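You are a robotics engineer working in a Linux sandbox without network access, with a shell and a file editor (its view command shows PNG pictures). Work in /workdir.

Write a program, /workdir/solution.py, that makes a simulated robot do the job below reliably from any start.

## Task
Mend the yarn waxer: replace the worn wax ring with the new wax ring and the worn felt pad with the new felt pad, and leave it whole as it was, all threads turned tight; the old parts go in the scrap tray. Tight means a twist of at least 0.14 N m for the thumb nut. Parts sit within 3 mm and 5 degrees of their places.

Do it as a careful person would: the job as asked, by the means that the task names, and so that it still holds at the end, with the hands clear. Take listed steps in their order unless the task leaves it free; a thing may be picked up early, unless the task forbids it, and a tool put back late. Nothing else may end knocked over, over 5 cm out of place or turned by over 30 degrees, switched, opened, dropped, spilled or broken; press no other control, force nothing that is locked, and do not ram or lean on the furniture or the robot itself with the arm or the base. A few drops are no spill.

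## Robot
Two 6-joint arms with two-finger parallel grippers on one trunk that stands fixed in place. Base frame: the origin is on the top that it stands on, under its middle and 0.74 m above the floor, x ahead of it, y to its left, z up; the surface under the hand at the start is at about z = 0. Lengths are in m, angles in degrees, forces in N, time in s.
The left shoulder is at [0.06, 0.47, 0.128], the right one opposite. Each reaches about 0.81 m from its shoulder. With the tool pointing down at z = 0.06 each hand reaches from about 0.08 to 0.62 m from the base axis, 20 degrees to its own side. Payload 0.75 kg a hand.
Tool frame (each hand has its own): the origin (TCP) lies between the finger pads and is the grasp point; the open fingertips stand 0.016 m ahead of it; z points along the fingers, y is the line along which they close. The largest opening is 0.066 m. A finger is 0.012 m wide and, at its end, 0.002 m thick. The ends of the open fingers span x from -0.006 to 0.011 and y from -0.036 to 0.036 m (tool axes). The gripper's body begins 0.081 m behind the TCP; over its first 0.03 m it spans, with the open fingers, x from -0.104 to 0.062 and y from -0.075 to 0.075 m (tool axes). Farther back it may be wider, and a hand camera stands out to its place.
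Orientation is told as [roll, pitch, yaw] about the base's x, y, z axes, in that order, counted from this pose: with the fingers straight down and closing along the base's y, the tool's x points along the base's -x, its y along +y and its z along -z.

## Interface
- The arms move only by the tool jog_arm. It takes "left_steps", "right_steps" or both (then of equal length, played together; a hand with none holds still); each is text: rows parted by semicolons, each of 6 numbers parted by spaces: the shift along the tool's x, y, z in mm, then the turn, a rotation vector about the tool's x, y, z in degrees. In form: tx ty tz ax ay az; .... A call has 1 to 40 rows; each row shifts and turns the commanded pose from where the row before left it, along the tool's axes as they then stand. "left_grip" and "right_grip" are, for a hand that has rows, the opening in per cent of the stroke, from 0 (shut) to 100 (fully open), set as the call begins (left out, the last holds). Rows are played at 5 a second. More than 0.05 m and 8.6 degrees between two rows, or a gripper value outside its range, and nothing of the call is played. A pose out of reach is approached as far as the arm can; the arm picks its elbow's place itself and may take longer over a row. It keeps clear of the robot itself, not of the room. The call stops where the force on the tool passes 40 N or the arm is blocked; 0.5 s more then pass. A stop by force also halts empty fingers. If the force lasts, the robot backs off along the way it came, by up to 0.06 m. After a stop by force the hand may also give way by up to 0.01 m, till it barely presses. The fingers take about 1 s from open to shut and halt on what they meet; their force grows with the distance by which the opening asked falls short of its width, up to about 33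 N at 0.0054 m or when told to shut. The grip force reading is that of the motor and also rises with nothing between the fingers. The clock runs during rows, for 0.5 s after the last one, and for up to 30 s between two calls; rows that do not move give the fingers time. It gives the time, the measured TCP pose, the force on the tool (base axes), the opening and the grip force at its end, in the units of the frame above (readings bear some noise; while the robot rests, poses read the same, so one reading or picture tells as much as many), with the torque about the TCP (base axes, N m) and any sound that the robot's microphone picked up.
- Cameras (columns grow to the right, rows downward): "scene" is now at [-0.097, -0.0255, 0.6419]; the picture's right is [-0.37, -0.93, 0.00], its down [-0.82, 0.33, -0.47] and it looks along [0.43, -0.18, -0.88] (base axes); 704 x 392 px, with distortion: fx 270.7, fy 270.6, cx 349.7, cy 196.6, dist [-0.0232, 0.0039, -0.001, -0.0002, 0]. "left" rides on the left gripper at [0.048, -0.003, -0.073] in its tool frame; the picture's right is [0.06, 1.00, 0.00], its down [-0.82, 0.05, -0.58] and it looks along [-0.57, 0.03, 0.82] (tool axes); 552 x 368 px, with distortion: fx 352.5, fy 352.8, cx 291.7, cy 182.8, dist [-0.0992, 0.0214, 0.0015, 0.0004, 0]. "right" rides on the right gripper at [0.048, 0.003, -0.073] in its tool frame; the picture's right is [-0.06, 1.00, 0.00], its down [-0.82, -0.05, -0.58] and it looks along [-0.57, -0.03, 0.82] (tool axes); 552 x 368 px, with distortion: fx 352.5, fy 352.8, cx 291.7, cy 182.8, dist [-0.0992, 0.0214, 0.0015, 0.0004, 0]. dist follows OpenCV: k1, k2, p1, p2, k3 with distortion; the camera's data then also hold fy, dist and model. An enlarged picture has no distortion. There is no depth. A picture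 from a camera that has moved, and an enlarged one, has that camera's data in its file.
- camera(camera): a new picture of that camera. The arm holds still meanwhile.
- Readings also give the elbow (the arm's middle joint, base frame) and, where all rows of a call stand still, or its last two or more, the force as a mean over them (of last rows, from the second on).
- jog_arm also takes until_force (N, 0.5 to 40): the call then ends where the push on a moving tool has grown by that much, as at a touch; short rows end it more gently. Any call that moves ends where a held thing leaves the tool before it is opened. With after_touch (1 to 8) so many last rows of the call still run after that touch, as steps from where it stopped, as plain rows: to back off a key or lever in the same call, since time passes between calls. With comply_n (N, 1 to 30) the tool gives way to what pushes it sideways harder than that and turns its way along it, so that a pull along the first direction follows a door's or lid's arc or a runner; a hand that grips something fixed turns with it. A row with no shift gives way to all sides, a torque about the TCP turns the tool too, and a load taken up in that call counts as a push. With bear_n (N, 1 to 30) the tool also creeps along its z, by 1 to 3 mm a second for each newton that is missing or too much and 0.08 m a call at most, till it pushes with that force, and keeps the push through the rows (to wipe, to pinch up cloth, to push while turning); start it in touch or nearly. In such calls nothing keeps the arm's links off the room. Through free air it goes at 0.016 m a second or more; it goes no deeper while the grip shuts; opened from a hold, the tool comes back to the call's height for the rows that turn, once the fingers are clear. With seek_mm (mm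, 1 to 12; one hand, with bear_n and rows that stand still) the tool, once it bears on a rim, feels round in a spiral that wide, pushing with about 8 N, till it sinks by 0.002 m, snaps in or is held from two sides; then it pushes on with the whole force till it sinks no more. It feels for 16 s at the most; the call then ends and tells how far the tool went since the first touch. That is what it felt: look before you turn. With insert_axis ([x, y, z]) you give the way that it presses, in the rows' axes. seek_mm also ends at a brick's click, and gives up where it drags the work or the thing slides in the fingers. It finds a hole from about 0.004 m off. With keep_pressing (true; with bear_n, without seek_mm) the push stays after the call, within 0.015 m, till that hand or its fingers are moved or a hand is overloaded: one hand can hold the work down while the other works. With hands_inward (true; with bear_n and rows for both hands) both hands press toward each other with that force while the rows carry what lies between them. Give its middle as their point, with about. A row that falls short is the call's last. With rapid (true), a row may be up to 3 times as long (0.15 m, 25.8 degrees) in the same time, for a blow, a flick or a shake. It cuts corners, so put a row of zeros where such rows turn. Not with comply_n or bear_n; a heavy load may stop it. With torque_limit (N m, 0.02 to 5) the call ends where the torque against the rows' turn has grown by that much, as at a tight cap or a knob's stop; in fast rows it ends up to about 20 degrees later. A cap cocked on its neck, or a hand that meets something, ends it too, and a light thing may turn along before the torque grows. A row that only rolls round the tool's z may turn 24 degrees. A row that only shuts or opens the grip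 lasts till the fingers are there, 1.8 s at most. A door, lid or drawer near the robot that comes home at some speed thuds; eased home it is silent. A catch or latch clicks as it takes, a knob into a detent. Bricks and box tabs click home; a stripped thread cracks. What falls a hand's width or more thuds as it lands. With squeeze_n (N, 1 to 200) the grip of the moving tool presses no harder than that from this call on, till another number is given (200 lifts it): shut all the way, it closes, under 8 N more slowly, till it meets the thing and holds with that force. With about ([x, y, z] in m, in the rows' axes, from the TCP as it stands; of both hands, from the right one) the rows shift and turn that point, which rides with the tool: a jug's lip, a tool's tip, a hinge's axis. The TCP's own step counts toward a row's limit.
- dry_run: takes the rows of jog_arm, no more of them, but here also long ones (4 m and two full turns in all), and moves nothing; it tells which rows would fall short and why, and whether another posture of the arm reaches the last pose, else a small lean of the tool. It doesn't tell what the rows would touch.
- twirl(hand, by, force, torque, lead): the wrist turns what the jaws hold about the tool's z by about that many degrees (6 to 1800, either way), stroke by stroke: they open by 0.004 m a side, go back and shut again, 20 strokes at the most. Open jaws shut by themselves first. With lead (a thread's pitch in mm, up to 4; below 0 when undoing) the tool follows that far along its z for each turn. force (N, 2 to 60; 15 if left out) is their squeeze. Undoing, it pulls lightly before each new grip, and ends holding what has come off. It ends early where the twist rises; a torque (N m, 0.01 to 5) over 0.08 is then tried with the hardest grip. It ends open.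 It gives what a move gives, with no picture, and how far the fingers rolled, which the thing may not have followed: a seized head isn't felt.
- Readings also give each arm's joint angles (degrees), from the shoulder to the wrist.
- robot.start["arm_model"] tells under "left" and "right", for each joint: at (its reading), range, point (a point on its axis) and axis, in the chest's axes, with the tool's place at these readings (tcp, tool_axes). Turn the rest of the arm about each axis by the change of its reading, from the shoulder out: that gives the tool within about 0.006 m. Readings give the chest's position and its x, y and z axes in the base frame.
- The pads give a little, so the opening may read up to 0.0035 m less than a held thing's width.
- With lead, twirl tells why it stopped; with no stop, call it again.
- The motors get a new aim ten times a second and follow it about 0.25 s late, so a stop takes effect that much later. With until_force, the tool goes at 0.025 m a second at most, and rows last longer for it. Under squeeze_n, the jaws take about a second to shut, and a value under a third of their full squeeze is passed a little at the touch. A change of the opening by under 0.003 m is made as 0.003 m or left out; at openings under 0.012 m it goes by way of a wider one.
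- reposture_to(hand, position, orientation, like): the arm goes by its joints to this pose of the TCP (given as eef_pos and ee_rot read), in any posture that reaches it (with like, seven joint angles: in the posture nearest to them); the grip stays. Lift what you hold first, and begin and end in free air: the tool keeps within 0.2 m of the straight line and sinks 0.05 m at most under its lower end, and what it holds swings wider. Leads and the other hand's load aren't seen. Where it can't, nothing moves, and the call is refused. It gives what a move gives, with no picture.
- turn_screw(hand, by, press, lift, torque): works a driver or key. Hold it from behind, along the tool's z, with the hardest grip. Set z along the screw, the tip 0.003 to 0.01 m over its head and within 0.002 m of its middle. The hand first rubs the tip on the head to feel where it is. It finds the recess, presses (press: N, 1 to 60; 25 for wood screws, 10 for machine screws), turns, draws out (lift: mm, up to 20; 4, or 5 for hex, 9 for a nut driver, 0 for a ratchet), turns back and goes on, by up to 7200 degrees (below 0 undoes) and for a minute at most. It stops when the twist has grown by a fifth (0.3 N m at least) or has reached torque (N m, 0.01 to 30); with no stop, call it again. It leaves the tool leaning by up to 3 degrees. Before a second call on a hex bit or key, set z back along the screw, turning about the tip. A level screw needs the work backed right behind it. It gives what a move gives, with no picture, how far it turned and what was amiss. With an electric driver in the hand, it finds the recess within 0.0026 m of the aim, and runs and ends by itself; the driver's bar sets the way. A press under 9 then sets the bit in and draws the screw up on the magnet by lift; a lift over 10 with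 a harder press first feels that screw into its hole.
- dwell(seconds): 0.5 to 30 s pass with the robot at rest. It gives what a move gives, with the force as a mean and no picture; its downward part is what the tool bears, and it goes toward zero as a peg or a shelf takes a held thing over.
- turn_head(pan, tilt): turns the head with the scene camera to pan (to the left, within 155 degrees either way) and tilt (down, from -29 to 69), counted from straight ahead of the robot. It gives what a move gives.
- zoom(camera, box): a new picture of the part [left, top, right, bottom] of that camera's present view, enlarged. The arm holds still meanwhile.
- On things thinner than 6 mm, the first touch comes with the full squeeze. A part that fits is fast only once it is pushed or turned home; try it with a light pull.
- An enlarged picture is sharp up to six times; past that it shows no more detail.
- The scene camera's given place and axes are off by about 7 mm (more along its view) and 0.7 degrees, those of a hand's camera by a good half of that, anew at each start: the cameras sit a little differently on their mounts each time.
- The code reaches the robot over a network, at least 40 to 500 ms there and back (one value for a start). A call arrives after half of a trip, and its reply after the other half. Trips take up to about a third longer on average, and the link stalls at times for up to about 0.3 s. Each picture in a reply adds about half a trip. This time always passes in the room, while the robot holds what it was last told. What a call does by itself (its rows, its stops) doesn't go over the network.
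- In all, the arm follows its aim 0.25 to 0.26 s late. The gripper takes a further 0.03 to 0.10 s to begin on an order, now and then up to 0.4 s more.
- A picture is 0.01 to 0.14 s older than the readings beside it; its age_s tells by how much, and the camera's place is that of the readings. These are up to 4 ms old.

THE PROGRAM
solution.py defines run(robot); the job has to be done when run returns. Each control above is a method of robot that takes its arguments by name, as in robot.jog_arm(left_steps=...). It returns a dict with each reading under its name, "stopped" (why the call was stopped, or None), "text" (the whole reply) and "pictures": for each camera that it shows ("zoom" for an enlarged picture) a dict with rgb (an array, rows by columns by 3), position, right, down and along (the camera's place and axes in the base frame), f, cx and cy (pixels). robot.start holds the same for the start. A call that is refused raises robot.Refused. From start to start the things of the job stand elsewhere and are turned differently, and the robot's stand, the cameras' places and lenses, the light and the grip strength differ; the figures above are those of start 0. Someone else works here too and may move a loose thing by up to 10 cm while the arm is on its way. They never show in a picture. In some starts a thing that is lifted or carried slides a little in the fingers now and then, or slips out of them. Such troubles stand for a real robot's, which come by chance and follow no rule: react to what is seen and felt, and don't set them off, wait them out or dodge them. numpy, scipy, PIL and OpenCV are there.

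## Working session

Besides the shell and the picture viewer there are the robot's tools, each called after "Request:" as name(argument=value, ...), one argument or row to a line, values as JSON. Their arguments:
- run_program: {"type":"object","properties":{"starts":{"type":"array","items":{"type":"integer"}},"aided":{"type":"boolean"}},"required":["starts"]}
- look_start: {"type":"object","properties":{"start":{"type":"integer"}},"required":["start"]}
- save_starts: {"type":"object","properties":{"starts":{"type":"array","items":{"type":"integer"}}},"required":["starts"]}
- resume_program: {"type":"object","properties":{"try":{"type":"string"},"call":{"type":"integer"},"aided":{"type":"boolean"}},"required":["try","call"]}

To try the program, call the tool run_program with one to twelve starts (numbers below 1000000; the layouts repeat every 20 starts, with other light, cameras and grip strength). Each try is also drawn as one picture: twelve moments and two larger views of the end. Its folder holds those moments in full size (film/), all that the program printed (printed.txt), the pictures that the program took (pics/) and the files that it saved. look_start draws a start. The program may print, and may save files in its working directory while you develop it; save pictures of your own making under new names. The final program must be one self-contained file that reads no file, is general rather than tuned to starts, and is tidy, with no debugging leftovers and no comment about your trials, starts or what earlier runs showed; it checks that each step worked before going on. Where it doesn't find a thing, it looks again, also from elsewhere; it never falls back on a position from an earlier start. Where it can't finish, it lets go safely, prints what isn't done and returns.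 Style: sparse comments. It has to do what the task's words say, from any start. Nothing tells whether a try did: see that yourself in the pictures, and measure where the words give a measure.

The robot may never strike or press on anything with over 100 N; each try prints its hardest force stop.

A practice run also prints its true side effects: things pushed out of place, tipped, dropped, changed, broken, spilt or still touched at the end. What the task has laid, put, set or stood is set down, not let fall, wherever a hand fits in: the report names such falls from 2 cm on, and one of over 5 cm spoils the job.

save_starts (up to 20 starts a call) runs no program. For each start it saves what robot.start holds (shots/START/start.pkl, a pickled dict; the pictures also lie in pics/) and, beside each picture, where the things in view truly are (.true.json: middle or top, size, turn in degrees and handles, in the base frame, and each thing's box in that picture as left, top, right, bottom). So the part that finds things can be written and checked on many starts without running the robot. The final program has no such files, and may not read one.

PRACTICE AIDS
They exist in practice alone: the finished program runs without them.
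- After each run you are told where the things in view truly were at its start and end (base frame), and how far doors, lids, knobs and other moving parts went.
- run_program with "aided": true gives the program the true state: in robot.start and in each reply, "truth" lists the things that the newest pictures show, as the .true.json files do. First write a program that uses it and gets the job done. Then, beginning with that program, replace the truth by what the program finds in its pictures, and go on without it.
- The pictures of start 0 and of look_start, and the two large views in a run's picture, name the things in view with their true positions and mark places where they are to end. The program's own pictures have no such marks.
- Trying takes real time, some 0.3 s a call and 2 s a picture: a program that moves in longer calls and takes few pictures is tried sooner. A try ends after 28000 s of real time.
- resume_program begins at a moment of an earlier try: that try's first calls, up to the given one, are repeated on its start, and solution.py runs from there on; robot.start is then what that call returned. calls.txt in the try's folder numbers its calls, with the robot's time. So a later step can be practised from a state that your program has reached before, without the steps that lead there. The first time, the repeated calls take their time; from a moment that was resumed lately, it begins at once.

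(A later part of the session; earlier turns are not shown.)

```bash
cd /workdir && cat src/d_vision.py src/e_calib.py src/f_table.py
```

```text
WOOD = np.float32([0.3, 0.47, 4.8])

# Mixes of red, green and blue in which edges are sought. A single mix has to fall outward across the edge.
ANY_COLOUR = np.float32([[1, 0, 0.2], [-1, 1, 0.2], [0, -1, 0.2]]) / 12
GREEN = np.float32([[-1], [1], [0]]) / 12
WHITE = np.float32([[0], [0], [1]]) / 20
BLACK = np.float32([[-1], [-1], [-1]]) / 45


class View:
    """A picture with its lens, the camera's pose and the outlines of what is known to stand in front."""

    def __init__(self, picture):
        self.rgb = cv2.GaussianBlur(picture["rgb"].astype(np.float32), (0, 0), 0.7) + 5
        self.size = np.array(self.rgb.shape[1::-1])
        self.focal = np.array([picture["f"], picture.get("fy", picture["f"])])
        self.centre = np.array([picture["cx"], picture["cy"]])
        self.lens = np.array(picture.get("dist", np.zeros(5)), float)
        axes = Rotation.from_matrix(np.transpose([picture["right"], picture["down"], picture["along"]]))
        self.pose = pose(axes.as_matrix(), picture["position"])
        self.screens = []

    @cached_property
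    def tint(self):
        """Log red/green, log green/blue and log green, each counted from the table's wood."""
        tint = np.log(self.rgb) @ np.float32([[1, 0, 0], [-1, 1, 1], [0, -1, 0]])
        wood = tint[(abs(tint - WOOD) < [0.16, 0.2, 0.8]).all(-1)]
        return tint - (np.median(wood, 0) if len(wood) > 3000 else WOOD)

    @cached_property
    def clear(self):
        """Which pixels no screen hides."""
        mask = np.ones(self.rgb.shape[:2], np.float32)
        for corners in self.screens:
            cv2.fillConvexPoly(mask, np.int32(corners * self.focal + self.centre), 0)
        return cv2.erode(mask, np.ones((7, 7)), borderValue=0)

    @cached_property
    def edges(self):
        """The colour gradient's structure tensor, scaled so that any clear edge counts as one."""
        smooth = cv2.GaussianBlur(self.rgb @ ANY_COLOUR, (0, 0), 1.2)
        dx, dy = (cv2.Sobel(smooth, -1, *order) / 8 for order in ((1, 0), (0, 1)))
        tensor = np.dstack([(dx * dx).sum(2), (dx * dy).sum(2), (dy * dy).sum(2)])
        faint = 0.25 * dimming(cv2.GaussianBlur(self.rgb.mean(2), (0, 0), 2))
        return tensor * (self.clear / (tensor[..., 0] + tensor[..., 2] + faint ** 2))[..., None]

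    def depth(self, point):
        return max(0.03, (point - self.pose[:3, 3]) @ self.pose[:3, 2])

    def flat(self, points):
        local = (points - self.pose[:3, 3]) @ self.pose[:3, :3]
        return np.clip(local[..., :2] / np.maximum(local[..., 2:], 0.005), -50, 50)

    def pixels(self, points):
        x, y = np.moveaxis(np.clip(self.flat(points), -1.6, 1.6), -1, 0)
        k1, k2, p1, p2, k3 = self.lens
        r = x * x + y * y
        bent = [x * k + 2 * p1 * x * y + p2 * (r + 2 * x * x), y * k + p1 * (r + 2 * y * y) + 2 * p2 * x * y]
        return np.stack(bent, -1) * self.focal + self.centre

    def outline(self, solid):
        """The corners of a convex solid's silhouette, in order."""
        return solid[cv2.convexHull(np.float32(1000 * self.flat(solid)), returnPoints=False).ravel()]

    def screen(self, solid):
        self.screens.append(self.flat(self.outline(solid)))

    def covered(self, points, corners, margin):
        sides = np.roll(corners, -1, 0) - corners
        inward = sides[:, ::-1] * [-1, 1] / (np.linalg.norm(sides, axis=1, keepdims=True) + 1e-12)
        return (self.flat(points) @ inward.T - (corners * inward).sum(1) > -margin / self.focal[0]).all(-1)

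    def shows(self, points, margin=3):
        uv = self.pixels(points)
        shown = ((uv > margin) & (uv < self.size - 1 - margin)).all(-1)
        for screen in self.screens:
            shown &= ~self.covered(points, screen, margin)
        return shown

    def along(self, outline, count):
        """Points spread evenly over an outline as it is seen, and its direction at them."""
        sides = np.roll(outline, -1, 0) - outline
        lengths = np.linalg.norm(self.flat(outline + sides) - self.flat(outline), axis=1)
        ends = np.cumsum(lengths)
        way = (np.arange(count) + 0.5) / count * ends[-1]
        i = np.searchsorted(ends, way)
        return outline[i] + sides[i] * (1 - (ends[i] - way) / lengths[i])[:, None], sides[i]

    def within(self, outline, count, other):
        """The same for what lies well within another outline."""
        points, directions = self.along(outline, count)
        inside = self.covered(points, self.flat(other), -np.ptp(self.pixels(other), axis=0).max() / 25)
        return points[inside], directions[inside]

    def without(self, outline, count, other):
        points, directions = self.along(outline, count)
        outside = ~self.covered(points, self.flat(other), 0)
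        return points[outside], directions[outside]

    def across(self, points, directions):
        """The pixels of points on an outline, and the outward normals there."""
        uv = self.pixels(points)
        step = self.pixels(points + 1e-5 * directions / np.linalg.norm(directions, axis=-1, keepdims=True)) - uv
        return uv, step[..., ::-1] * [1, -1] / (np.linalg.norm(step, axis=-1, keepdims=True) + 1e-12)


def dimming(level):
    """How much weaker than usual the edges are at this grey level."""
    return np.clip(level / 120, 0.35, 1)


def sample(image, uv):
    uv = np.float32(uv)
    return cv2.remap(image, uv[..., 0], uv[..., 1], cv2.INTER_LINEAR, borderMode=cv2.BORDER_REPLICATE)


def find_edges(rgb, mix, uv, normals, reach):
    """Where, along each normal, the mix changes most steeply. The last pixels are settled in linear light."""
    way = np.arange(-reach - 1.5, reach + 1.51, 0.5)
    profile = sample(rgb, uv[:, None] + way[:, None] * normals[:, None])
    level = profile.mean((1, 2), keepdims=True)
    if reach <= 3:
        profile = level * (profile / level) ** 2.2 / 2.2
    slope, way = (profile[:, :-4] - profile[:, 4:]) @ mix, way[2:-2]
    slope = np.linalg.norm(slope, axis=2) if mix is ANY_COLOUR else np.maximum(slope[..., 0], 0)
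    peaks = slope[:, 1:-1] * (slope[:, 1:-1] >= np.maximum(slope[:, :-2], slope[:, 2:]))
    rows, best = np.arange(len(uv)), np.argmax(peaks * np.exp(-0.5 * (way[1:-1] / reach) ** 2), 1)
    a, b, c = (slope[rows, best + k] for k in range(3))
    offset = way[best + 1] + 0.25 * np.clip((a - c) / np.minimum(a - 2 * b + c, -1e-6), -1, 1)
    return uv + offset[:, None] * normals, peaks[rows, best] / dimming(level.ravel())


class Fit:
    """Moves a thing from pose T, within the covariance spread, till its contours lie on the picture's edges.

    contours(T, reach) lists (mix, points, directions) for the stretches that should show; matches counts,
    for each of them, the points that lie on an edge.
    """
    CONTRAST = 0.5

    def __init__(self, view, T, spread, contours, reaches, twist=np.zeros(6)):
        self.twist, self.spread, self.pose = twist.copy(), spread, T
        self.share, self.matches = 0.0, np.zeros(1)
        prior = np.linalg.inv(spread)
        for reach in reaches:
            now = nudged(T, self.twist)
            stretch, local, normals, edges, strength = self.measure(view, now, contours(now, reach), reach)
            if len(local) < 8:
                return
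            scale, usable = max(0.5, reach / 4), strength > self.CONTRAST
            for _ in range(3):
                points = apply(nudged(T, self.twist), local)
                misses = ((view.pixels(points) - edges) * normals).sum(1)
                slopes = np.transpose([((view.pixels(points + 1e-6 * axis) - edges) * normals).sum(1) - misses
                                       for axis in np.eye(3)]) / 1e-6
                J = np.c_[slopes, np.cross(points - T[:3, 3] - self.twist[:3], slopes)]
                weights = usable / (scale ** 2 + misses ** 2) / 4
                information = J.T * weights @ J + prior
                self.twist -= np.linalg.solve(information, J.T @ (weights * misses) + prior @ self.twist)
        self.pose, self.spread = nudged(T, self.twist), np.linalg.inv(information)
        self.matches = np.bincount(stretch, usable & (abs(misses) < 2.4 * scale))
        self.share = self.matches.sum() / len(misses)

    @staticmethod
    def measure(view, T, contours, reach):
        found = [(np.zeros(0, int), np.zeros((0, 3)), np.zeros((0, 2)), np.zeros((0, 2)), np.zeros(0))]
        for i, (mix, points, directions) in enumerate(contours):
            shown = view.shows(points, min(reach, 4) + 2)
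            if shown.any():
                uv, normals = view.across(points[shown], directions[shown])
                edges, strength = find_edges(view.rgb, mix, uv, normals, reach)
                found.append((np.full(len(uv), i), apply(inv(T), points[shown]), normals, edges, strength))
        return [np.concatenate(column) for column in zip(*found)]


def variances(*deviations):
    return np.diag(np.hstack(deviations) ** 2)


def find_mount(view, hand, opening):
    """The camera's true pose in the tool frame, from where the fingers show in its picture."""
    lines = []
    for side, finger in zip((1, -1), fingers(opening)):
        for a, b, count, inset in ((0, 1, 14, 0.08), (2, 3, 8, 0.2), (3, 4, 14, 0.08)):
            share = np.linspace(inset, 1 - inset, count)[:, None]
            points = apply(inv(view.pose) @ hand, finger[a] + share * (finger[b] - finger[a]))
            lines.append((points, side * np.gradient(points, axis=0)))

    def contours(T, reach):
        return [(BLACK, apply(T, points), -directions @ T[:3, :3].T) for points, directions in lines]

    spread = variances([3 * MM] * 3, [0.3 * DEG] * 3)
    spread[:3, :3] += np.outer(view.pose[:3, 2], view.pose[:3, 2]) * (7 * MM) ** 2
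    fit = Fit(view, view.pose, spread, contours, (30, 25, 15, 8, 5, 3, 2))
    return inv(hand) @ view.pose @ inv(fit.pose) @ view.pose, fit.share
class Calibration:
    """A Kalman filter over the errors of both arms and of the head camera, with the waxer as its landmark."""
    ARM = np.r_[np.array([0.6, 0.8, 0.5, 2.5, 1.5, 1.7]) * DEG, [0.4 * MM] * 3, [0.3 * DEG] * 3]
    SLACK = variances([0.4 * MM] * 3, [0.1 * DEG] * 3)

    def __init__(self):
        self.state = np.zeros(33)
        self.errors = {"right": self.state[:12], "left": self.state[12:24], "scene": self.state[24:30]}
        self.spread = variances(self.ARM, self.ARM, [8 * MM] * 3, [0.7 * DEG] * 3, np.zeros(3))

    @property
    def waxer(self):
        return upright([*self.state[30:32], 0], self.state[32])

    def place_waxer(self, T):
        self.state[30:] = *T[:2, 3], np.arctan2(T[1, 0], T[0, 0])
        self.spread[30:], self.spread[:, 30:] = 0, 0
        self.loosen_waxer(20 * MM, 4 * DEG)

    def loosen_waxer(self, shift, angle):
        self.spread[30:, 30:] += variances(shift, shift, angle)

    def sight(self, view, camera, contours, reaches, guess=None):
        """Learns from a view of the waxer and gives its pose there. camera() is the pose under the present errors."""
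        kept = self.state.copy()
        for stage in (reaches, (3, 2)):
            view.pose, T, H = camera(), self.waxer, np.zeros((6, 33))
            for i in range(33):
                self.state[i] += 1e-5
                H[:, i] = twist_to(T, view.pose @ inv(camera()) @ self.waxer) / 1e-5
                self.state[i] -= 1e-5
            expected = H @ self.spread @ H.T + self.SLACK
            fit = Fit(view, T, expected, contours, stage, twist_to(T, T if guess is None else guess))
            if fit.share < 0.55 or fit.matches.sum() < 30 or fit.matches[1:].sum() < 10:
                self.state[:] = kept
                return None
            gain = self.spread @ H.T @ np.linalg.inv(expected)
            self.state += gain @ fit.twist
            guess = camera() @ inv(view.pose) @ fit.pose
        self.spread -= gain @ (expected - fit.spread) @ gain.T
        view.pose = camera()
        return guess
CELL = 2.5 * MM
CELLS = np.stack(np.meshgrid(np.arange(-0.08, 0.66, CELL), np.arange(-0.62, 0.56, CELL), indexing="ij"), -1)


def cell_of(points):
    index = np.rint((np.asarray(points)[..., :2] - CELLS[0, 0]) / CELL).astype(int)
    return tuple(np.moveaxis(np.clip(index, 0, np.array(CELLS.shape[:2]) - 1), -1, 0))


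def cells_in(T, half):
    return (abs((CELLS - T[:2, 3]) @ T[:2, :2]) < half).all(-1)


def cells_near(point, radius):
    return np.linalg.norm(CELLS - point[:2], axis=-1) < radius


def grown(cells, margin):
    size = 2 * int(round(margin / CELL)) + 1
    return cv2.dilate(np.float32(cells), cv2.getStructuringElement(cv2.MORPH_ELLIPSE, (size, size)))


def ramp(value, zero, one):
    return np.clip((value - zero) / (one - zero), -1, 1)


def greenness(view):
    red, yellow, _ = cv2.split(view.tint)
    return np.minimum((ramp(red, -0.2, -0.3) + ramp(0.6 * yellow - red, 0.2, 0.3)) / 2, ramp(yellow, 0.2, 0.1))


def greyness(view):
    return np.minimum(ramp(view.tint[..., 1], -0.2, -0.3), ramp(view.tint[..., 2], -1.0, -0.8))


def woodness(view):
    red, yellow, light = cv2.split(view.tint)
    return np.minimum(ramp(np.hypot(red + 0.15 * light, yellow + 0.22 * light), 0.22, 0.16), ramp(light, -1.3, -1.1))


def from_above(view, image, z):
    """An image laid over the table's cells at height z, zero where the view doesn't show them."""
    points = np.dstack([CELLS, np.full(CELLS.shape[:2], z)])
    return sample(np.float32(image), view.pixels(points)) * view.shows(points)


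def find_rectangle(evidence, half, where=True, yaws=np.arange(-180, 0, 6) * DEG):
    """The pose of the rectangle that is best filled with evidence and bare round about, and its score up to 1."""
    span = np.arange(-1, 1.001, 1 / int((norm(half) + 0.02) / CELL)) * int((norm(half) + 0.02) / CELL) * CELL
    offsets = np.stack(np.meshgrid(span, span, indexing="ij"), -1)

    def trial(yaw):
        beyond = (abs(offsets @ turn(yaw * UP)[:2, :2]) - half).max(-1)
        inside = np.clip(0.5 - beyond / CELL, 0, 1)
        around = (1 - inside) * (beyond < 0.014)
        kernel = (inside / inside.sum() - around / around.sum()) / 2
        scores = np.where(where, cv2.filter2D(np.float32(evidence), -1, kernel, borderType=cv2.BORDER_CONSTANT), -1)
        best = np.unravel_index(scores.argmax(), scores.shape)
        return scores[best], yaw, best

    _, rough, _ = max(map(trial, yaws))
    score, yaw, best = max(map(trial, rough + np.arange(-3, 4) * DEG))
    return upright([*CELLS[best], 0], yaw), score


def rising_outward(strange):
    """Heights for large unknown things such as the leaflet, which are taken to rise steeply from their near foot."""
    strange = np.uint8(strange & (CELLS[..., 0] > 0.2))
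    strange = cv2.morphologyEx(strange, cv2.MORPH_CLOSE, np.ones((7, 7), np.uint8))
    strange = cv2.morphologyEx(strange, cv2.MORPH_OPEN, np.ones((23, 23), np.uint8))
    return np.float32(3 * CELL * np.cumsum(np.cumsum(strange, axis=0) > 0, axis=0))


def hand_underside(opening):
    """Points on the fingers, the camera and the body of a hand, in its tool frame."""
    points = [grid(0.085, 0.075, TIPS - 0.095, 0.012) - [0.02, 0, 0], grid(0.022, 0.024, TIPS - 0.075) + [0.048, 0, 0]]
    for h in np.arange(0, 0.09, 0.005):
        xs = np.linspace(-1.3 * MM - 0.36 * h, 8.5 * MM + 0.2 * h, 3)
        ys = opening / 2 + np.array([0, 2 * MM + 0.45 * h])
        points.append([[x, side * y, TIPS - h] for x, y, side in product(xs, ys, (1, -1))])
    return np.vstack(points)


class Room:
    """How much room a hand has over a map of heights."""
    MARGINS = np.array([0, 2.5, 5, 10, 15, 20]) * MM

    def __init__(self, heights):
        self.maps = np.dstack([grown(heights, margin) for margin in self.MARGINS])

    def around(self, points):
        """The count of margins that the points keep, for each set of points along the last axis but one."""
        return (self.maps[cell_of(points)] < points[..., 2:] + 4 * MM).all(-2).sum(-1)
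```

```bash
cd /workdir && cat src/g_parts.py src/h_hand.py src/i_bench.py
```

```text
class Part:
    """A round part of the waxer. Its pose is that of the middle of its underside; sizes are given in mm."""
    HOLE = 4.3 * MM
    ROUGHNESS = 0.0
    LEANS = [lean * DEG * heading(way * DEG) for lean, step in ((20, 30), (40, 30), (65, 30), (90, 12))
             for way in range(0, 360, step)]

    def __init__(self, name, diameter, height, seat, tint, bevel=1, squeeze=16):
        self.name, self.tint, self.squeeze, self.soft = name, np.float32(tint), squeeze, squeeze < 3
        self.radius, self.height, self.seat, self.bevel = np.array([diameter / 2, height, seat, bevel]) * MM
        self.solid = self.body = puck(self.radius, 0, self.height, self.bevel)
        self.gap = min(4 * MM, 0.28 * self.height)

    def middle(self, T):
        return apply(T, self.height / 2 * UP)

    def resting(self, spot, lean=np.zeros(3)):
        """The pose in which the part, leaning so, has its middle over spot and its lowest point at spot's height."""
        T = pose(turn(lean), np.zeros(3))
        return shifted(T, spot - self.middle(T) * [1, 1, 0] - apply(T, self.solid)[:, 2].min() * UP)

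    def lines(self, view, T):
        """Points and directions along the silhouette, and along the rims of the face that the camera sees."""
        z = self.height * (apply(inv(T), view.pose[:3, 3])[2] > self.height / 2)
        shapes = self.body, circle(self.radius - self.bevel, z), circle(self.HOLE, z), circle(self.HOLE, self.height - z)
        body, face, hole, far_hole = (view.outline(apply(T, shape)) for shape in shapes)
        return [view.along(body, 60), view.within(face, 30, body), view.within(hole, 20, body),
                view.within(far_hole, 24, hole)]

    def contours(self, view):
        return lambda T, reach: [(ANY_COLOUR, *line) for line in self.lines(view, T)]

    @lru_cache(maxsize=4)
    def likeness(self, view):
        """How well each pixel has the part's colour, from -1 to 1."""
        low, high = self.tint
        beyond = np.max(np.maximum(low - view.tint, view.tint - high) * [1, 1, 0.4], axis=2)
        return np.float32(ramp(beyond, 0.03, -0.03)) * view.clear

    def scores(self, view, T, shifts):
        """How well edges and colour agree with the part at T, for each of these shifts in the picture."""
        uv, normals = view.across(*map(np.vstack, zip(*self.lines(view, T))))
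        xx, xy, yy = np.moveaxis(sample(view.edges, uv + shifts), -1, 0)
        edges = xx * normals[:, 0] ** 2 + 2 * xy * normals.prod(1) + yy * normals[:, 1] ** 2
        inner = 0.75 * uv[:48:2] + 0.25 * view.pixels(self.middle(T))
        shown = np.maximum(sample(view.clear, uv + shifts).sum(1), 0.8 * len(uv))
        return edges.sum(1) / shown + 0.3 * sample(self.likeness(view), inner + shifts).mean(1)

    def search(self, view, T, radius):
        """Slides the part over the picture by up to radius. Gives the best score and the pose that has it."""
        depth = view.depth(self.middle(T))
        reach = radius / depth * view.focal[0]
        step = np.linspace(-reach, reach, 2 * int(np.clip(reach / 1.5, 1, 22)) + 1)
        shifts = np.stack(np.meshgrid(step, step), -1).reshape(-1, 1, 2)
        scores = self.scores(view, T, shifts)
        return scores.max(), shifted(T, view.pose[:3, :2] @ (shifts[scores.argmax(), 0] / view.focal) * depth)

    def fit(self, view, T, guess, shift, height, lean):
        """Fits the part, which is expected at T within these deviations along its own axes. Gives score and pose."""
        axes = np.kron(np.eye(2), T[:3, :3])
        spread = axes @ variances(shift, shift, height, lean, lean, 1e-3) @ axes.T
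        reaches = np.maximum([6, 4, 3, 2, 2], self.ROUGHNESS * view.focal[0] / view.depth(self.middle(guess)))
        fit = Fit(view, T, spread, self.contours(view), reaches, twist_to(T, guess))
        return fit.share * self.scores(view, fit.pose, np.zeros((1, 1, 2)))[0], fit.pose

    def find(self, view, poses, radius, *deviations):
        """The score and pose of the best fit within radius of any of these poses."""
        found = sorted((self.search(view, T, radius) + (T,) for T in poses), key=first, reverse=True)
        return max((self.fit(view, T, guess, *deviations) for _, guess, T in found[:3 + len(poses) // 6]), key=first)


class Nut(Part):
    """A fluted knob with a chamfered top, on a short neck."""
    ROUGHNESS = 1 * MM
    LEANS = Part.LEANS + [np.pi * heading(0)]

    def __init__(self, *sizes, **options):
        super().__init__(*sizes, **options)
        self.face, self.neck = circle(self.radius - self.bevel, self.height), puck(8 * MM, 0, 4.5 * MM, 0)
        self.body = np.vstack([circle(self.radius, 4.5 * MM), circle(self.radius, 17 * MM), self.face])
        self.solid, self.gap = np.vstack([self.body, self.neck]), 2 * MM

    def lines(self, view, T):
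        height = apply(inv(T), view.pose[:3, 3])[2]
        shapes = self.body, self.neck, self.face, circle(self.radius, 4.5 * MM), circle(8 * MM, 0), circle(3.3 * MM, 0)
        body, neck, face, underside, end, hole = (view.outline(apply(T, shape)) for shape in shapes)
        rims = [(face, 40)] if height > self.height else [(underside, 30), (end, 20), (hole, 12)] if height < 0 else []
        lines = [view.without(body, 60, neck), view.without(neck, 30, body)]
        return lines + [view.within(rim, count, body) for rim, count in rims]


def waxer_contours(view, stack):
    """The plate's outline, and those of the porcelain discs and the nut where they stand out from what is behind.

    The plate's near sides mirror the table, so they serve for a rough fit only.
    """
    mixes = {"plate": GREEN, "disc": WHITE, "nut": BLACK}
    alike = {"disc": ("disc",), "nut": ("weight", "pad", "ring")}
    bodies = [("plate", PLATE)] + [(part.name.split()[-1], part.body + height * UP) for part, height in stack.items()]
    posts = [puck(0.012, PLATE_TOP, 0.065, 0) + [side * 0.085, 0, 0] for side in (1, -1)] + [SPINDLE]

    def at(T, reach):
        outlines = [view.outline(apply(T, solid)) for _, solid in bodies]
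        corners = [view.flat(outline) for outline in outlines]
        found, margin = [], min(reach, 8) + 2
        for i, (kind, _) in enumerate(bodies):
            if kind != "plate" and (kind not in mixes or reach > 6):
                continue
            points, directions = view.along(outlines[i], 200 if kind == "plate" else 60)
            hiding = corners[i + 1:] + [corners[k] for k in range(i) if bodies[k][0] in alike[kind]]
            if kind == "plate":
                hiding += [view.flat(view.outline(apply(T, post))) for post in posts]
            shown = ~np.any([view.covered(points, c, margin) for c in hiding] + [np.zeros(len(points))], 0)
            shown &= (apply(inv(T), points)[:, 2] > 11 * MM) | (reach > 10)
            found.append((mixes[kind], points[shown], directions[shown]))
        return found
    return at
SAFE_HEIGHT = 0.155
SEEN = 0.4
YAWS = np.arange(-180, 180, 15) * DEG


def backed(T, up, back=0.0):
    return T @ upright([back, 0, -up])


class Hand(Arm):
    """An arm with its camera and the part that it holds. hold is that part's pose in the tool frame."""
    BODY = hand_underside(Arm.STROKE)

    def __init__(self, robot, side, error):
        super().__init__(robot, side, error)
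        self.told_mount = self.mount = inv(self.read) @ View(robot.start["pictures"][side]).pose
        self.part = self.hold = None
        self.room = Room(np.zeros(CELLS.shape[:2]))

    def camera(self):
        return self.pose @ self.mount

    def picture(self):
        view = View(self.robot.camera(camera=self.side)["pictures"][self.side])
        self.read = view.pose @ inv(self.told_mount)
        self.q = self.chain.solve(self.read, self.q)
        view.pose = self.camera()
        return view

    def calibrate(self):
        mount, share = find_mount(self.picture(), self.pose, self.width)
        if share > 0.6:
            self.mount = mount
        return share > 0.85

    def look(self):
        """A view with the fingers and the held part screened off, from which that part's hold is measured anew."""
        view = self.picture()
        for finger in fingers(self.width + (2 * MM if self.part else 0)):
            view.screen(apply(self.pose, finger))
        if self.part:
            self.measure_hold(view)
            view.screen(apply(self.pose @ self.hold, self.part.solid))
        return view

    def measure_hold(self, view):
        part, T = self.part, self.pose @ self.hold
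        poses = [turned(shifted(T, sunk * self.pose[:3, 2]), part.middle(T), pitch * self.pose[:3, 1])
                 for sunk, pitch in product([0, -5 * MM, 5 * MM], np.radians([0, -15, 15, -30, 30]))]
        slid = part.find(view, poses, 8 * MM, 5 * MM, 4 * MM, 8 * DEG)
        kept = part.find(view, [T], 2 * MM, 2 * MM, 1.5 * MM, 2 * DEG)
        score, T = slid if slid[0] > kept[0] + 0.12 else kept
        if score > SEEN:
            self.hold = inv(self.pose) @ T

    def holds_squarely(self):
        x, _, z = self.hold[:3, 3]
        return tilt_of(self.hold, -UP) < 12 * DEG and abs(x) < 0.01 and -2 * MM < z - TIPS < self.part.height

    def check_hold(self):
        part = self.part
        if part and self.width < 1.2 * part.radius:
            self.part = None
            raise Trouble("the %s slipped out of the fingers" % part.name)

    def solids(self):
        """Convex solids that hold the hand and the arm."""
        elbow, wrist = self.chain.links(self.q)[2][[2, 4]]
        ball = slab(0.055, 0.055, -0.055, 0.055, 0.03)
        hand = np.vstack([self.BODY, grid(0.085, 0.075, -0.14, 0.1) - [0.02, 0, 0]])
        return [apply(self.pose, hand)] + [np.vstack([ball + a, ball + b]) for a, b in (
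            (wrist, apply(self.pose, -0.14 * UP)), (wrist, elbow), (elbow, self.chain.shoulder))]

    def step(self, goal, **options):
        """Heads for goal, minding the held part. Tells whether the hand met something."""
        for _ in range(6):
            stopped = self.move(goal, **options) or ""
            self.check_hold()
            if "left the tool" not in stopped:
                return bool(stopped)
        return False

    def go(self, goal, **options):
        if goal[2, 3] < min(SAFE_HEIGHT, self.pose[2, 3]) - 5 * MM:
            options.update(until_force=20, step=0.01)
        for _ in range(2):
            if not self.step(goal, **options) or norm(twist_to(self.pose, goal)[:3]) < 4 * MM:
                return
            options = dict(until_force=15, step=0.01)
        raise Trouble("the %s hand met something on its way" % self.side)

    def glide(self, goal, up, heights, force=12):
        """Goes along up, each step making good the last one's miss, till it touches. Tells whether it did."""
        for height in heights:
            aim = shifted(goal, height * up)
            way = np.sign(twist_to(self.pose, aim)[:3] @ up) * up
            if self.step(aim, step=0.005, until_force=force) or self.force @ way < -force:
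                return True
        return False

    def rise(self):
        if self.pose[2, 3] < SAFE_HEIGHT - 8 * MM:
            self.go(at_height(self.pose, SAFE_HEIGHT), step=0.02)

    def clearance(self, *poses):
        """The room that the hand has on straight ways through these poses."""
        way = [nudged(a, share * twist_to(a, b)) for a, b in zip(poses, poses[1:]) for share in np.linspace(0, 1, 7)]
        return np.mean([min(4, self.room.around(apply(T, self.BODY))) for T in way or poses])

    def travel(self, goal, **options):
        """Goes up, across and round what stands tall, and down to goal."""
        self.rise()
        start, above = self.pose, at_height(goal, max(goal[2, 3], SAFE_HEIGHT))
        rolls = [self.roll_at(start), self.roll_at(above)]
        points = (start[:3, 3] + above[:3, 3]) / 2 - np.outer([0, 0.05, 0.1], [1, 0, 0])
        vias = [hand_pose(point, self.bearing(point) + np.mean(rolls)) for point in points]
        vias = vias[:1] + [T for T in vias[1:] if self.reaches(T)]
        choice = np.argmax([self.clearance(start, T, above) - 0.3 * i for i, T in enumerate(vias)])
        if choice or abs(rolls[1] - rolls[0]) > 90 * DEG:
            self.go(vias[choice])
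        self.go(above, **options)
        if above[2, 3] > goal[2, 3] + MM:
            self.go(goal)

    def withdraw(self):
        goal = hand_pose([0.3, self.chain.shoulder[1], 0.21], 0)
        if norm(twist_to(self.pose, goal)[:3]) > 0.02:
            self.travel(goal)

    def visit(self, target, back, side=0.0):
        """Looks at target from about that far short of it, and from that far round to the side."""
        def vantage(far, angle):
            yaw = self.bearing(target) + side + angle
            T = at_height(hand_pose(target - far * heading(yaw), yaw), SAFE_HEIGHT + 4 * MM)
            return (self.clearance(T) - 40 * (far - back) - abs(angle) if self.reaches(T) else -np.inf), T
        merit, T = max((vantage(*choice) for choice in product(back + np.arange(0, 0.25, 0.02), YAWS)), key=first)
        if merit == -np.inf:
            raise Trouble("the %s hand can't get near enough to look" % self.side)
        self.travel(T, opening=None if self.part else self.STROKE)
        return self.look()

    def grip(self, part):
        for _ in range(2):
            if not self.command(self.aim, rest=4 if part.soft else 2, opening=0, squeeze_n=part.squeeze):
                return

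    def open(self, opening):
        self.part = None
        self.command(self.aim, rest=1, opening=opening)

    def let_go(self):
        self.open(2 * self.part.radius + 0.012)
        self.go(backed(self.pose, 0.02), step=0.01)
        self.rise()
class Bench:
    """What lies where on the table, as the cameras tell it.

    stack holds the heights of the parts on the spindle, loose the poses of those that lie about.
    """
    AREA = grid(0.26, 0.52, 0) + [0.3, -0.05, 0]

    def __init__(self, robot):
        self.robot, self.calibration = robot, Calibration()
        self.right, self.left = self.hands = [Hand(robot, side, self.calibration.errors[side]) for side in ("right", "left")]
        white = [[-0.32, -0.5, -0.45], [-0.08, -0.2, 1.2]]
        self.lower_disc = Part("lower disc", 48, 9, 35, white)
        self.old_ring = Part("worn wax ring", 38, 16, 44, [[-0.05, -0.05, -1.1], [0.16, 0.28, -0.2]])
        self.disc = Part("porcelain disc", 48, 9, 60, white)
        self.old_pad = Part("worn felt pad", 31.7, 9, 69, [[-0.3, -0.5, -1.7], [0, -0.15, -0.45]], bevel=0.4, squeeze=1.8)
        self.weight = Part("brass weight", 34, 16, 78, [[-0.05, 0.6, -2], [0.45, 2.2, 1]], squeeze=200)
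        self.nut = Nut("thumb nut", 30, 19, 96, [[-0.35, -0.6, -3.5], [0.03, -0.12, -0.8]], bevel=2.1, squeeze=200)
        self.ring = Part("new wax ring", 38, 16, 44, [[-0.35, 0.22, -0.7], [0.1, 1, 1.2]])
        self.pad = Part("new felt pad", 31.7, 9, 69, [[0.4, -0.7, -2.6], [1.8, -0.1, -0.2]], bevel=0.4, squeeze=1.8)
        built = (self.lower_disc, self.old_ring, self.disc, self.old_pad, self.weight, self.nut)
        self.stack, self.loose = {part: part.seat for part in built}, {}
        self.head = self.overview = self.close_up = None
        self.waxer = self.tray = self.board = self.wood = self.tall = None

    def aim_head(self, pan, tilt):
        self.robot.turn_head(pan=pan, tilt=tilt)
        self.head = View(self.robot.camera(camera="scene")["pictures"]["scene"])
        self.head.told = self.head.pose

    def from_head(self, view):
        return nudged(view.told, self.calibration.errors["scene"])

    def zoom(self, points):
        """An enlarged view of these points from the head."""
        self.head.pose = self.from_head(self.head)
        uv = self.head.pixels(points)
        low = np.clip(uv.min(0), 0, self.head.size - 30)
        high = np.clip(uv.max(0), low + 30, self.head.size)
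        view = View(self.robot.zoom(camera="scene", box=[int(v) for v in (*low, *high)])["pictures"]["zoom"])
        view.told = view.pose
        view.pose = self.from_head(view)
        for solid in self.right.solids() + self.left.solids():
            view.screen(solid)
        return view

    def sight(self, view, camera, guess=None):
        reaches = (8, 6, 4, 3, 2) if guess is None else (25, 15, 10, 6, 4, 3, 2)
        T = self.calibration.sight(view, camera, waxer_contours(view, self.stack), reaches, guess)
        if T is not None:
            self.waxer = T
            view.screen(apply(T, SPINDLE))
        return T is not None

    def sight_waxer(self, hand, view):
        """Measures the waxer in a hand's view. Tells whether it is about where it was."""
        self.calibration.loosen_waxer(0.7 * MM, 0.4 * DEG)
        if self.sight(view, hand.camera):
            return True
        yaws = self.calibration.state[32] + np.radians([-6, 0, 6])
        evidence = from_above(view, greenness(view), PLATE_TOP)
        guess, _ = find_rectangle(evidence, PLATE_HALF, cells_near(self.waxer[:3, 3], 0.05), yaws)
        return self.sight(view, hand.camera, guess)

    def survey(self):
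        """Finds the waxer, the board, the tray, the bare wood and whatever stands tall. Tells whether it could."""
        view = self.overview = self.zoom(self.AREA)
        T, score = find_rectangle(from_above(view, greenness(view), PLATE_TOP), PLATE_HALF)
        if score < 0.45:
            return False
        self.calibration.place_waxer(T)
        self.close_up = self.zoom(apply(T, slab(0.13, 0.07, 0, 0.06, 0.01)))
        if not self.sight(self.close_up, lambda: self.from_head(self.close_up), T):
            return False
        view.pose = self.from_head(view)
        known = cells_in(self.waxer, PLATE_HALF + 5 * MM)
        self.board, _ = find_rectangle(np.where(known, -1, from_above(view, greyness(view), BOARD_TOP)), BOARD_HALF)
        known |= cells_in(self.board, BOARD_HALF + 5 * MM)
        self.tray, score = find_rectangle(np.where(known, -1, from_above(view, greyness(view), TRAY_RIM)), TRAY_HALF)
        known |= cells_in(self.tray, TRAY_HALF + 15 * MM)
        wood = from_above(view, woodness(view), 0)
        self.wood = wood > 0
        self.tall = rising_outward((wood < 0) & ~known)
        self.right.room = self.left.room = self.room()
        return score > 0.35

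    def sight_tray(self, view):
        evidence = from_above(view, greyness(view), TRAY_RIM) * ~cells_in(self.waxer, PLATE_HALF + 0.02)
        near, far = (find_rectangle(evidence, TRAY_HALF, cells_near(self.tray[:3, 3], r)) for r in (0.006, 0.03))
        T, score = far if far[1] > near[1] + 0.05 else near
        if score > 0.35:
            self.tray = T
        return score > 0.35

    def on_spindle(self, height, yaw=0.0):
        return upright(apply(self.waxer, height * UP), yaw)

    def in_tray(self, part):
        if part not in self.loose:
            return False
        place = apply(inv(self.tray), part.middle(self.loose[part]))
        return (abs(place[:2]) < TRAY_HALF - 0.6 * part.radius).all() and tilt_of(self.loose[part]) < 12 * DEG

    def floor(self):
        """The heights of the surfaces on which a part can lie."""
        heights = np.zeros(CELLS.shape[:2], np.float32)
        heights[cells_in(self.board, BOARD_HALF)] = BOARD_TOP
        heights[cells_in(self.tray, TRAY_HALF)] = TRAY_FLOOR
        heights[cells_in(self.waxer, PLATE_HALF)] = PLATE_TOP
        return heights

    def heights(self, but=None, spindle=True):
        heights = np.maximum(self.floor(), self.tall)
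        rim = cells_in(self.tray, TRAY_HALF + 3 * MM) & ~cells_in(self.tray, TRAY_HALF - 8 * MM)
        things = [(rim, TRAY_RIM), (cells_near(np.zeros(2), 0.06), 0.06), (cells_near(np.zeros(2), 0.03), 1)]
        things += [(cells_near(hand.chain.shoulder, 0.085), 0.14) for hand in self.hands]
        things += [(cells_near(apply(self.waxer, [x, 0, 0]), 0.015), 0.072) for x in (-0.085, 0.085)]
        things += [(cells_near(self.waxer[:3, 3], 0.025), 0.122)] * spindle
        things += [(cells_near(part.middle(T), part.radius), apply(T, part.solid)[:, 2].max() + 3 * MM)
                   for part, T in self.loose.items() if part is not but]
        for cells, height in things:
            heights[cells] = np.maximum(heights[cells], height)
        return heights

    def room(self, but=None, spindle=True):
        return Room(self.heights(but, spindle))

    def forget(self, part):
        self.stack.pop(part, None)
        self.loose.pop(part, None)

    def find_on_spindle(self, view, part):
        """Tells whether the part is on the spindle, and notes how high."""
        poses = [self.on_spindle(height) for height in np.arange(part.seat, STUD_TOP - 2 * MM, 3 * MM)]
        score, T = part.find(view, poses, 1 * MM, 0.6 * MM, 3 * MM, 1.5 * DEG)
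        if score > SEEN:
            self.forget(part)
            self.stack[part] = apply(inv(self.waxer), T[:3, 3])[2]
        return score > SEEN

    def identify(self, view, part, point, radius):
        """The score and pose of the part, looked for within radius of point, lying flat or otherwise."""
        floor = self.floor()[cell_of(point)]
        spot = point * [1, 1, 0] + floor * UP
        flat = [part.resting(spot + rise * UP) for rise in np.array([0, -6, 6, -12, 12]) * MM]
        flat = part.find(view, flat, radius, radius, 4 * MM, 1 * DEG)
        leaning = [part.resting(spot - floor / 2 * UP, lean) for lean in part.LEANS]
        leaning = part.find(view, leaning, radius, radius, radius, 8 * DEG)
        return leaning if leaning[0] > flat[0] + 0.08 and tilt_of(leaning[1]) > 7 * DEG else flat

    def on_table(self, point):
        """Tells whether point lies clear of the robot's feet and of what stands tall."""
        feet = [(np.zeros(3), 0.085)] + [(hand.chain.shoulder, 0.135) for hand in self.hands]
        return self.tall[cell_of(point)] < 0.06 and all(norm((point - foot)[:2]) > radius for foot, radius in feet)

    def likely_places(self, view, part):
        """Where, of all that the view shows of the table, things look most like the part."""
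        floor, found, places = self.floor(), [], []
        for point in CELLS[48::24, ::24].reshape(-1, 2):
            T = upright([*point, floor[cell_of(point)]])
            if view.shows(T[:3, 3], -20) and self.tall[cell_of(point)] < 0.15:
                found.append(part.search(view, T, 0.035))
        taken = [other.middle(T) for other, T in self.loose.items() if other is not part]
        for _, T in sorted(found, key=first, reverse=True):
            sight = part.middle(T) - view.pose[:3, 3]
            point = part.middle(T) + sight * (floor[cell_of(T[:3, 3])] - T[2, 3]) / sight[2]
            if self.on_table(point) and all(norm((point - p)[:2]) > 0.02 for p in taken + places):
                places.append(point)
        return places[:4]
```

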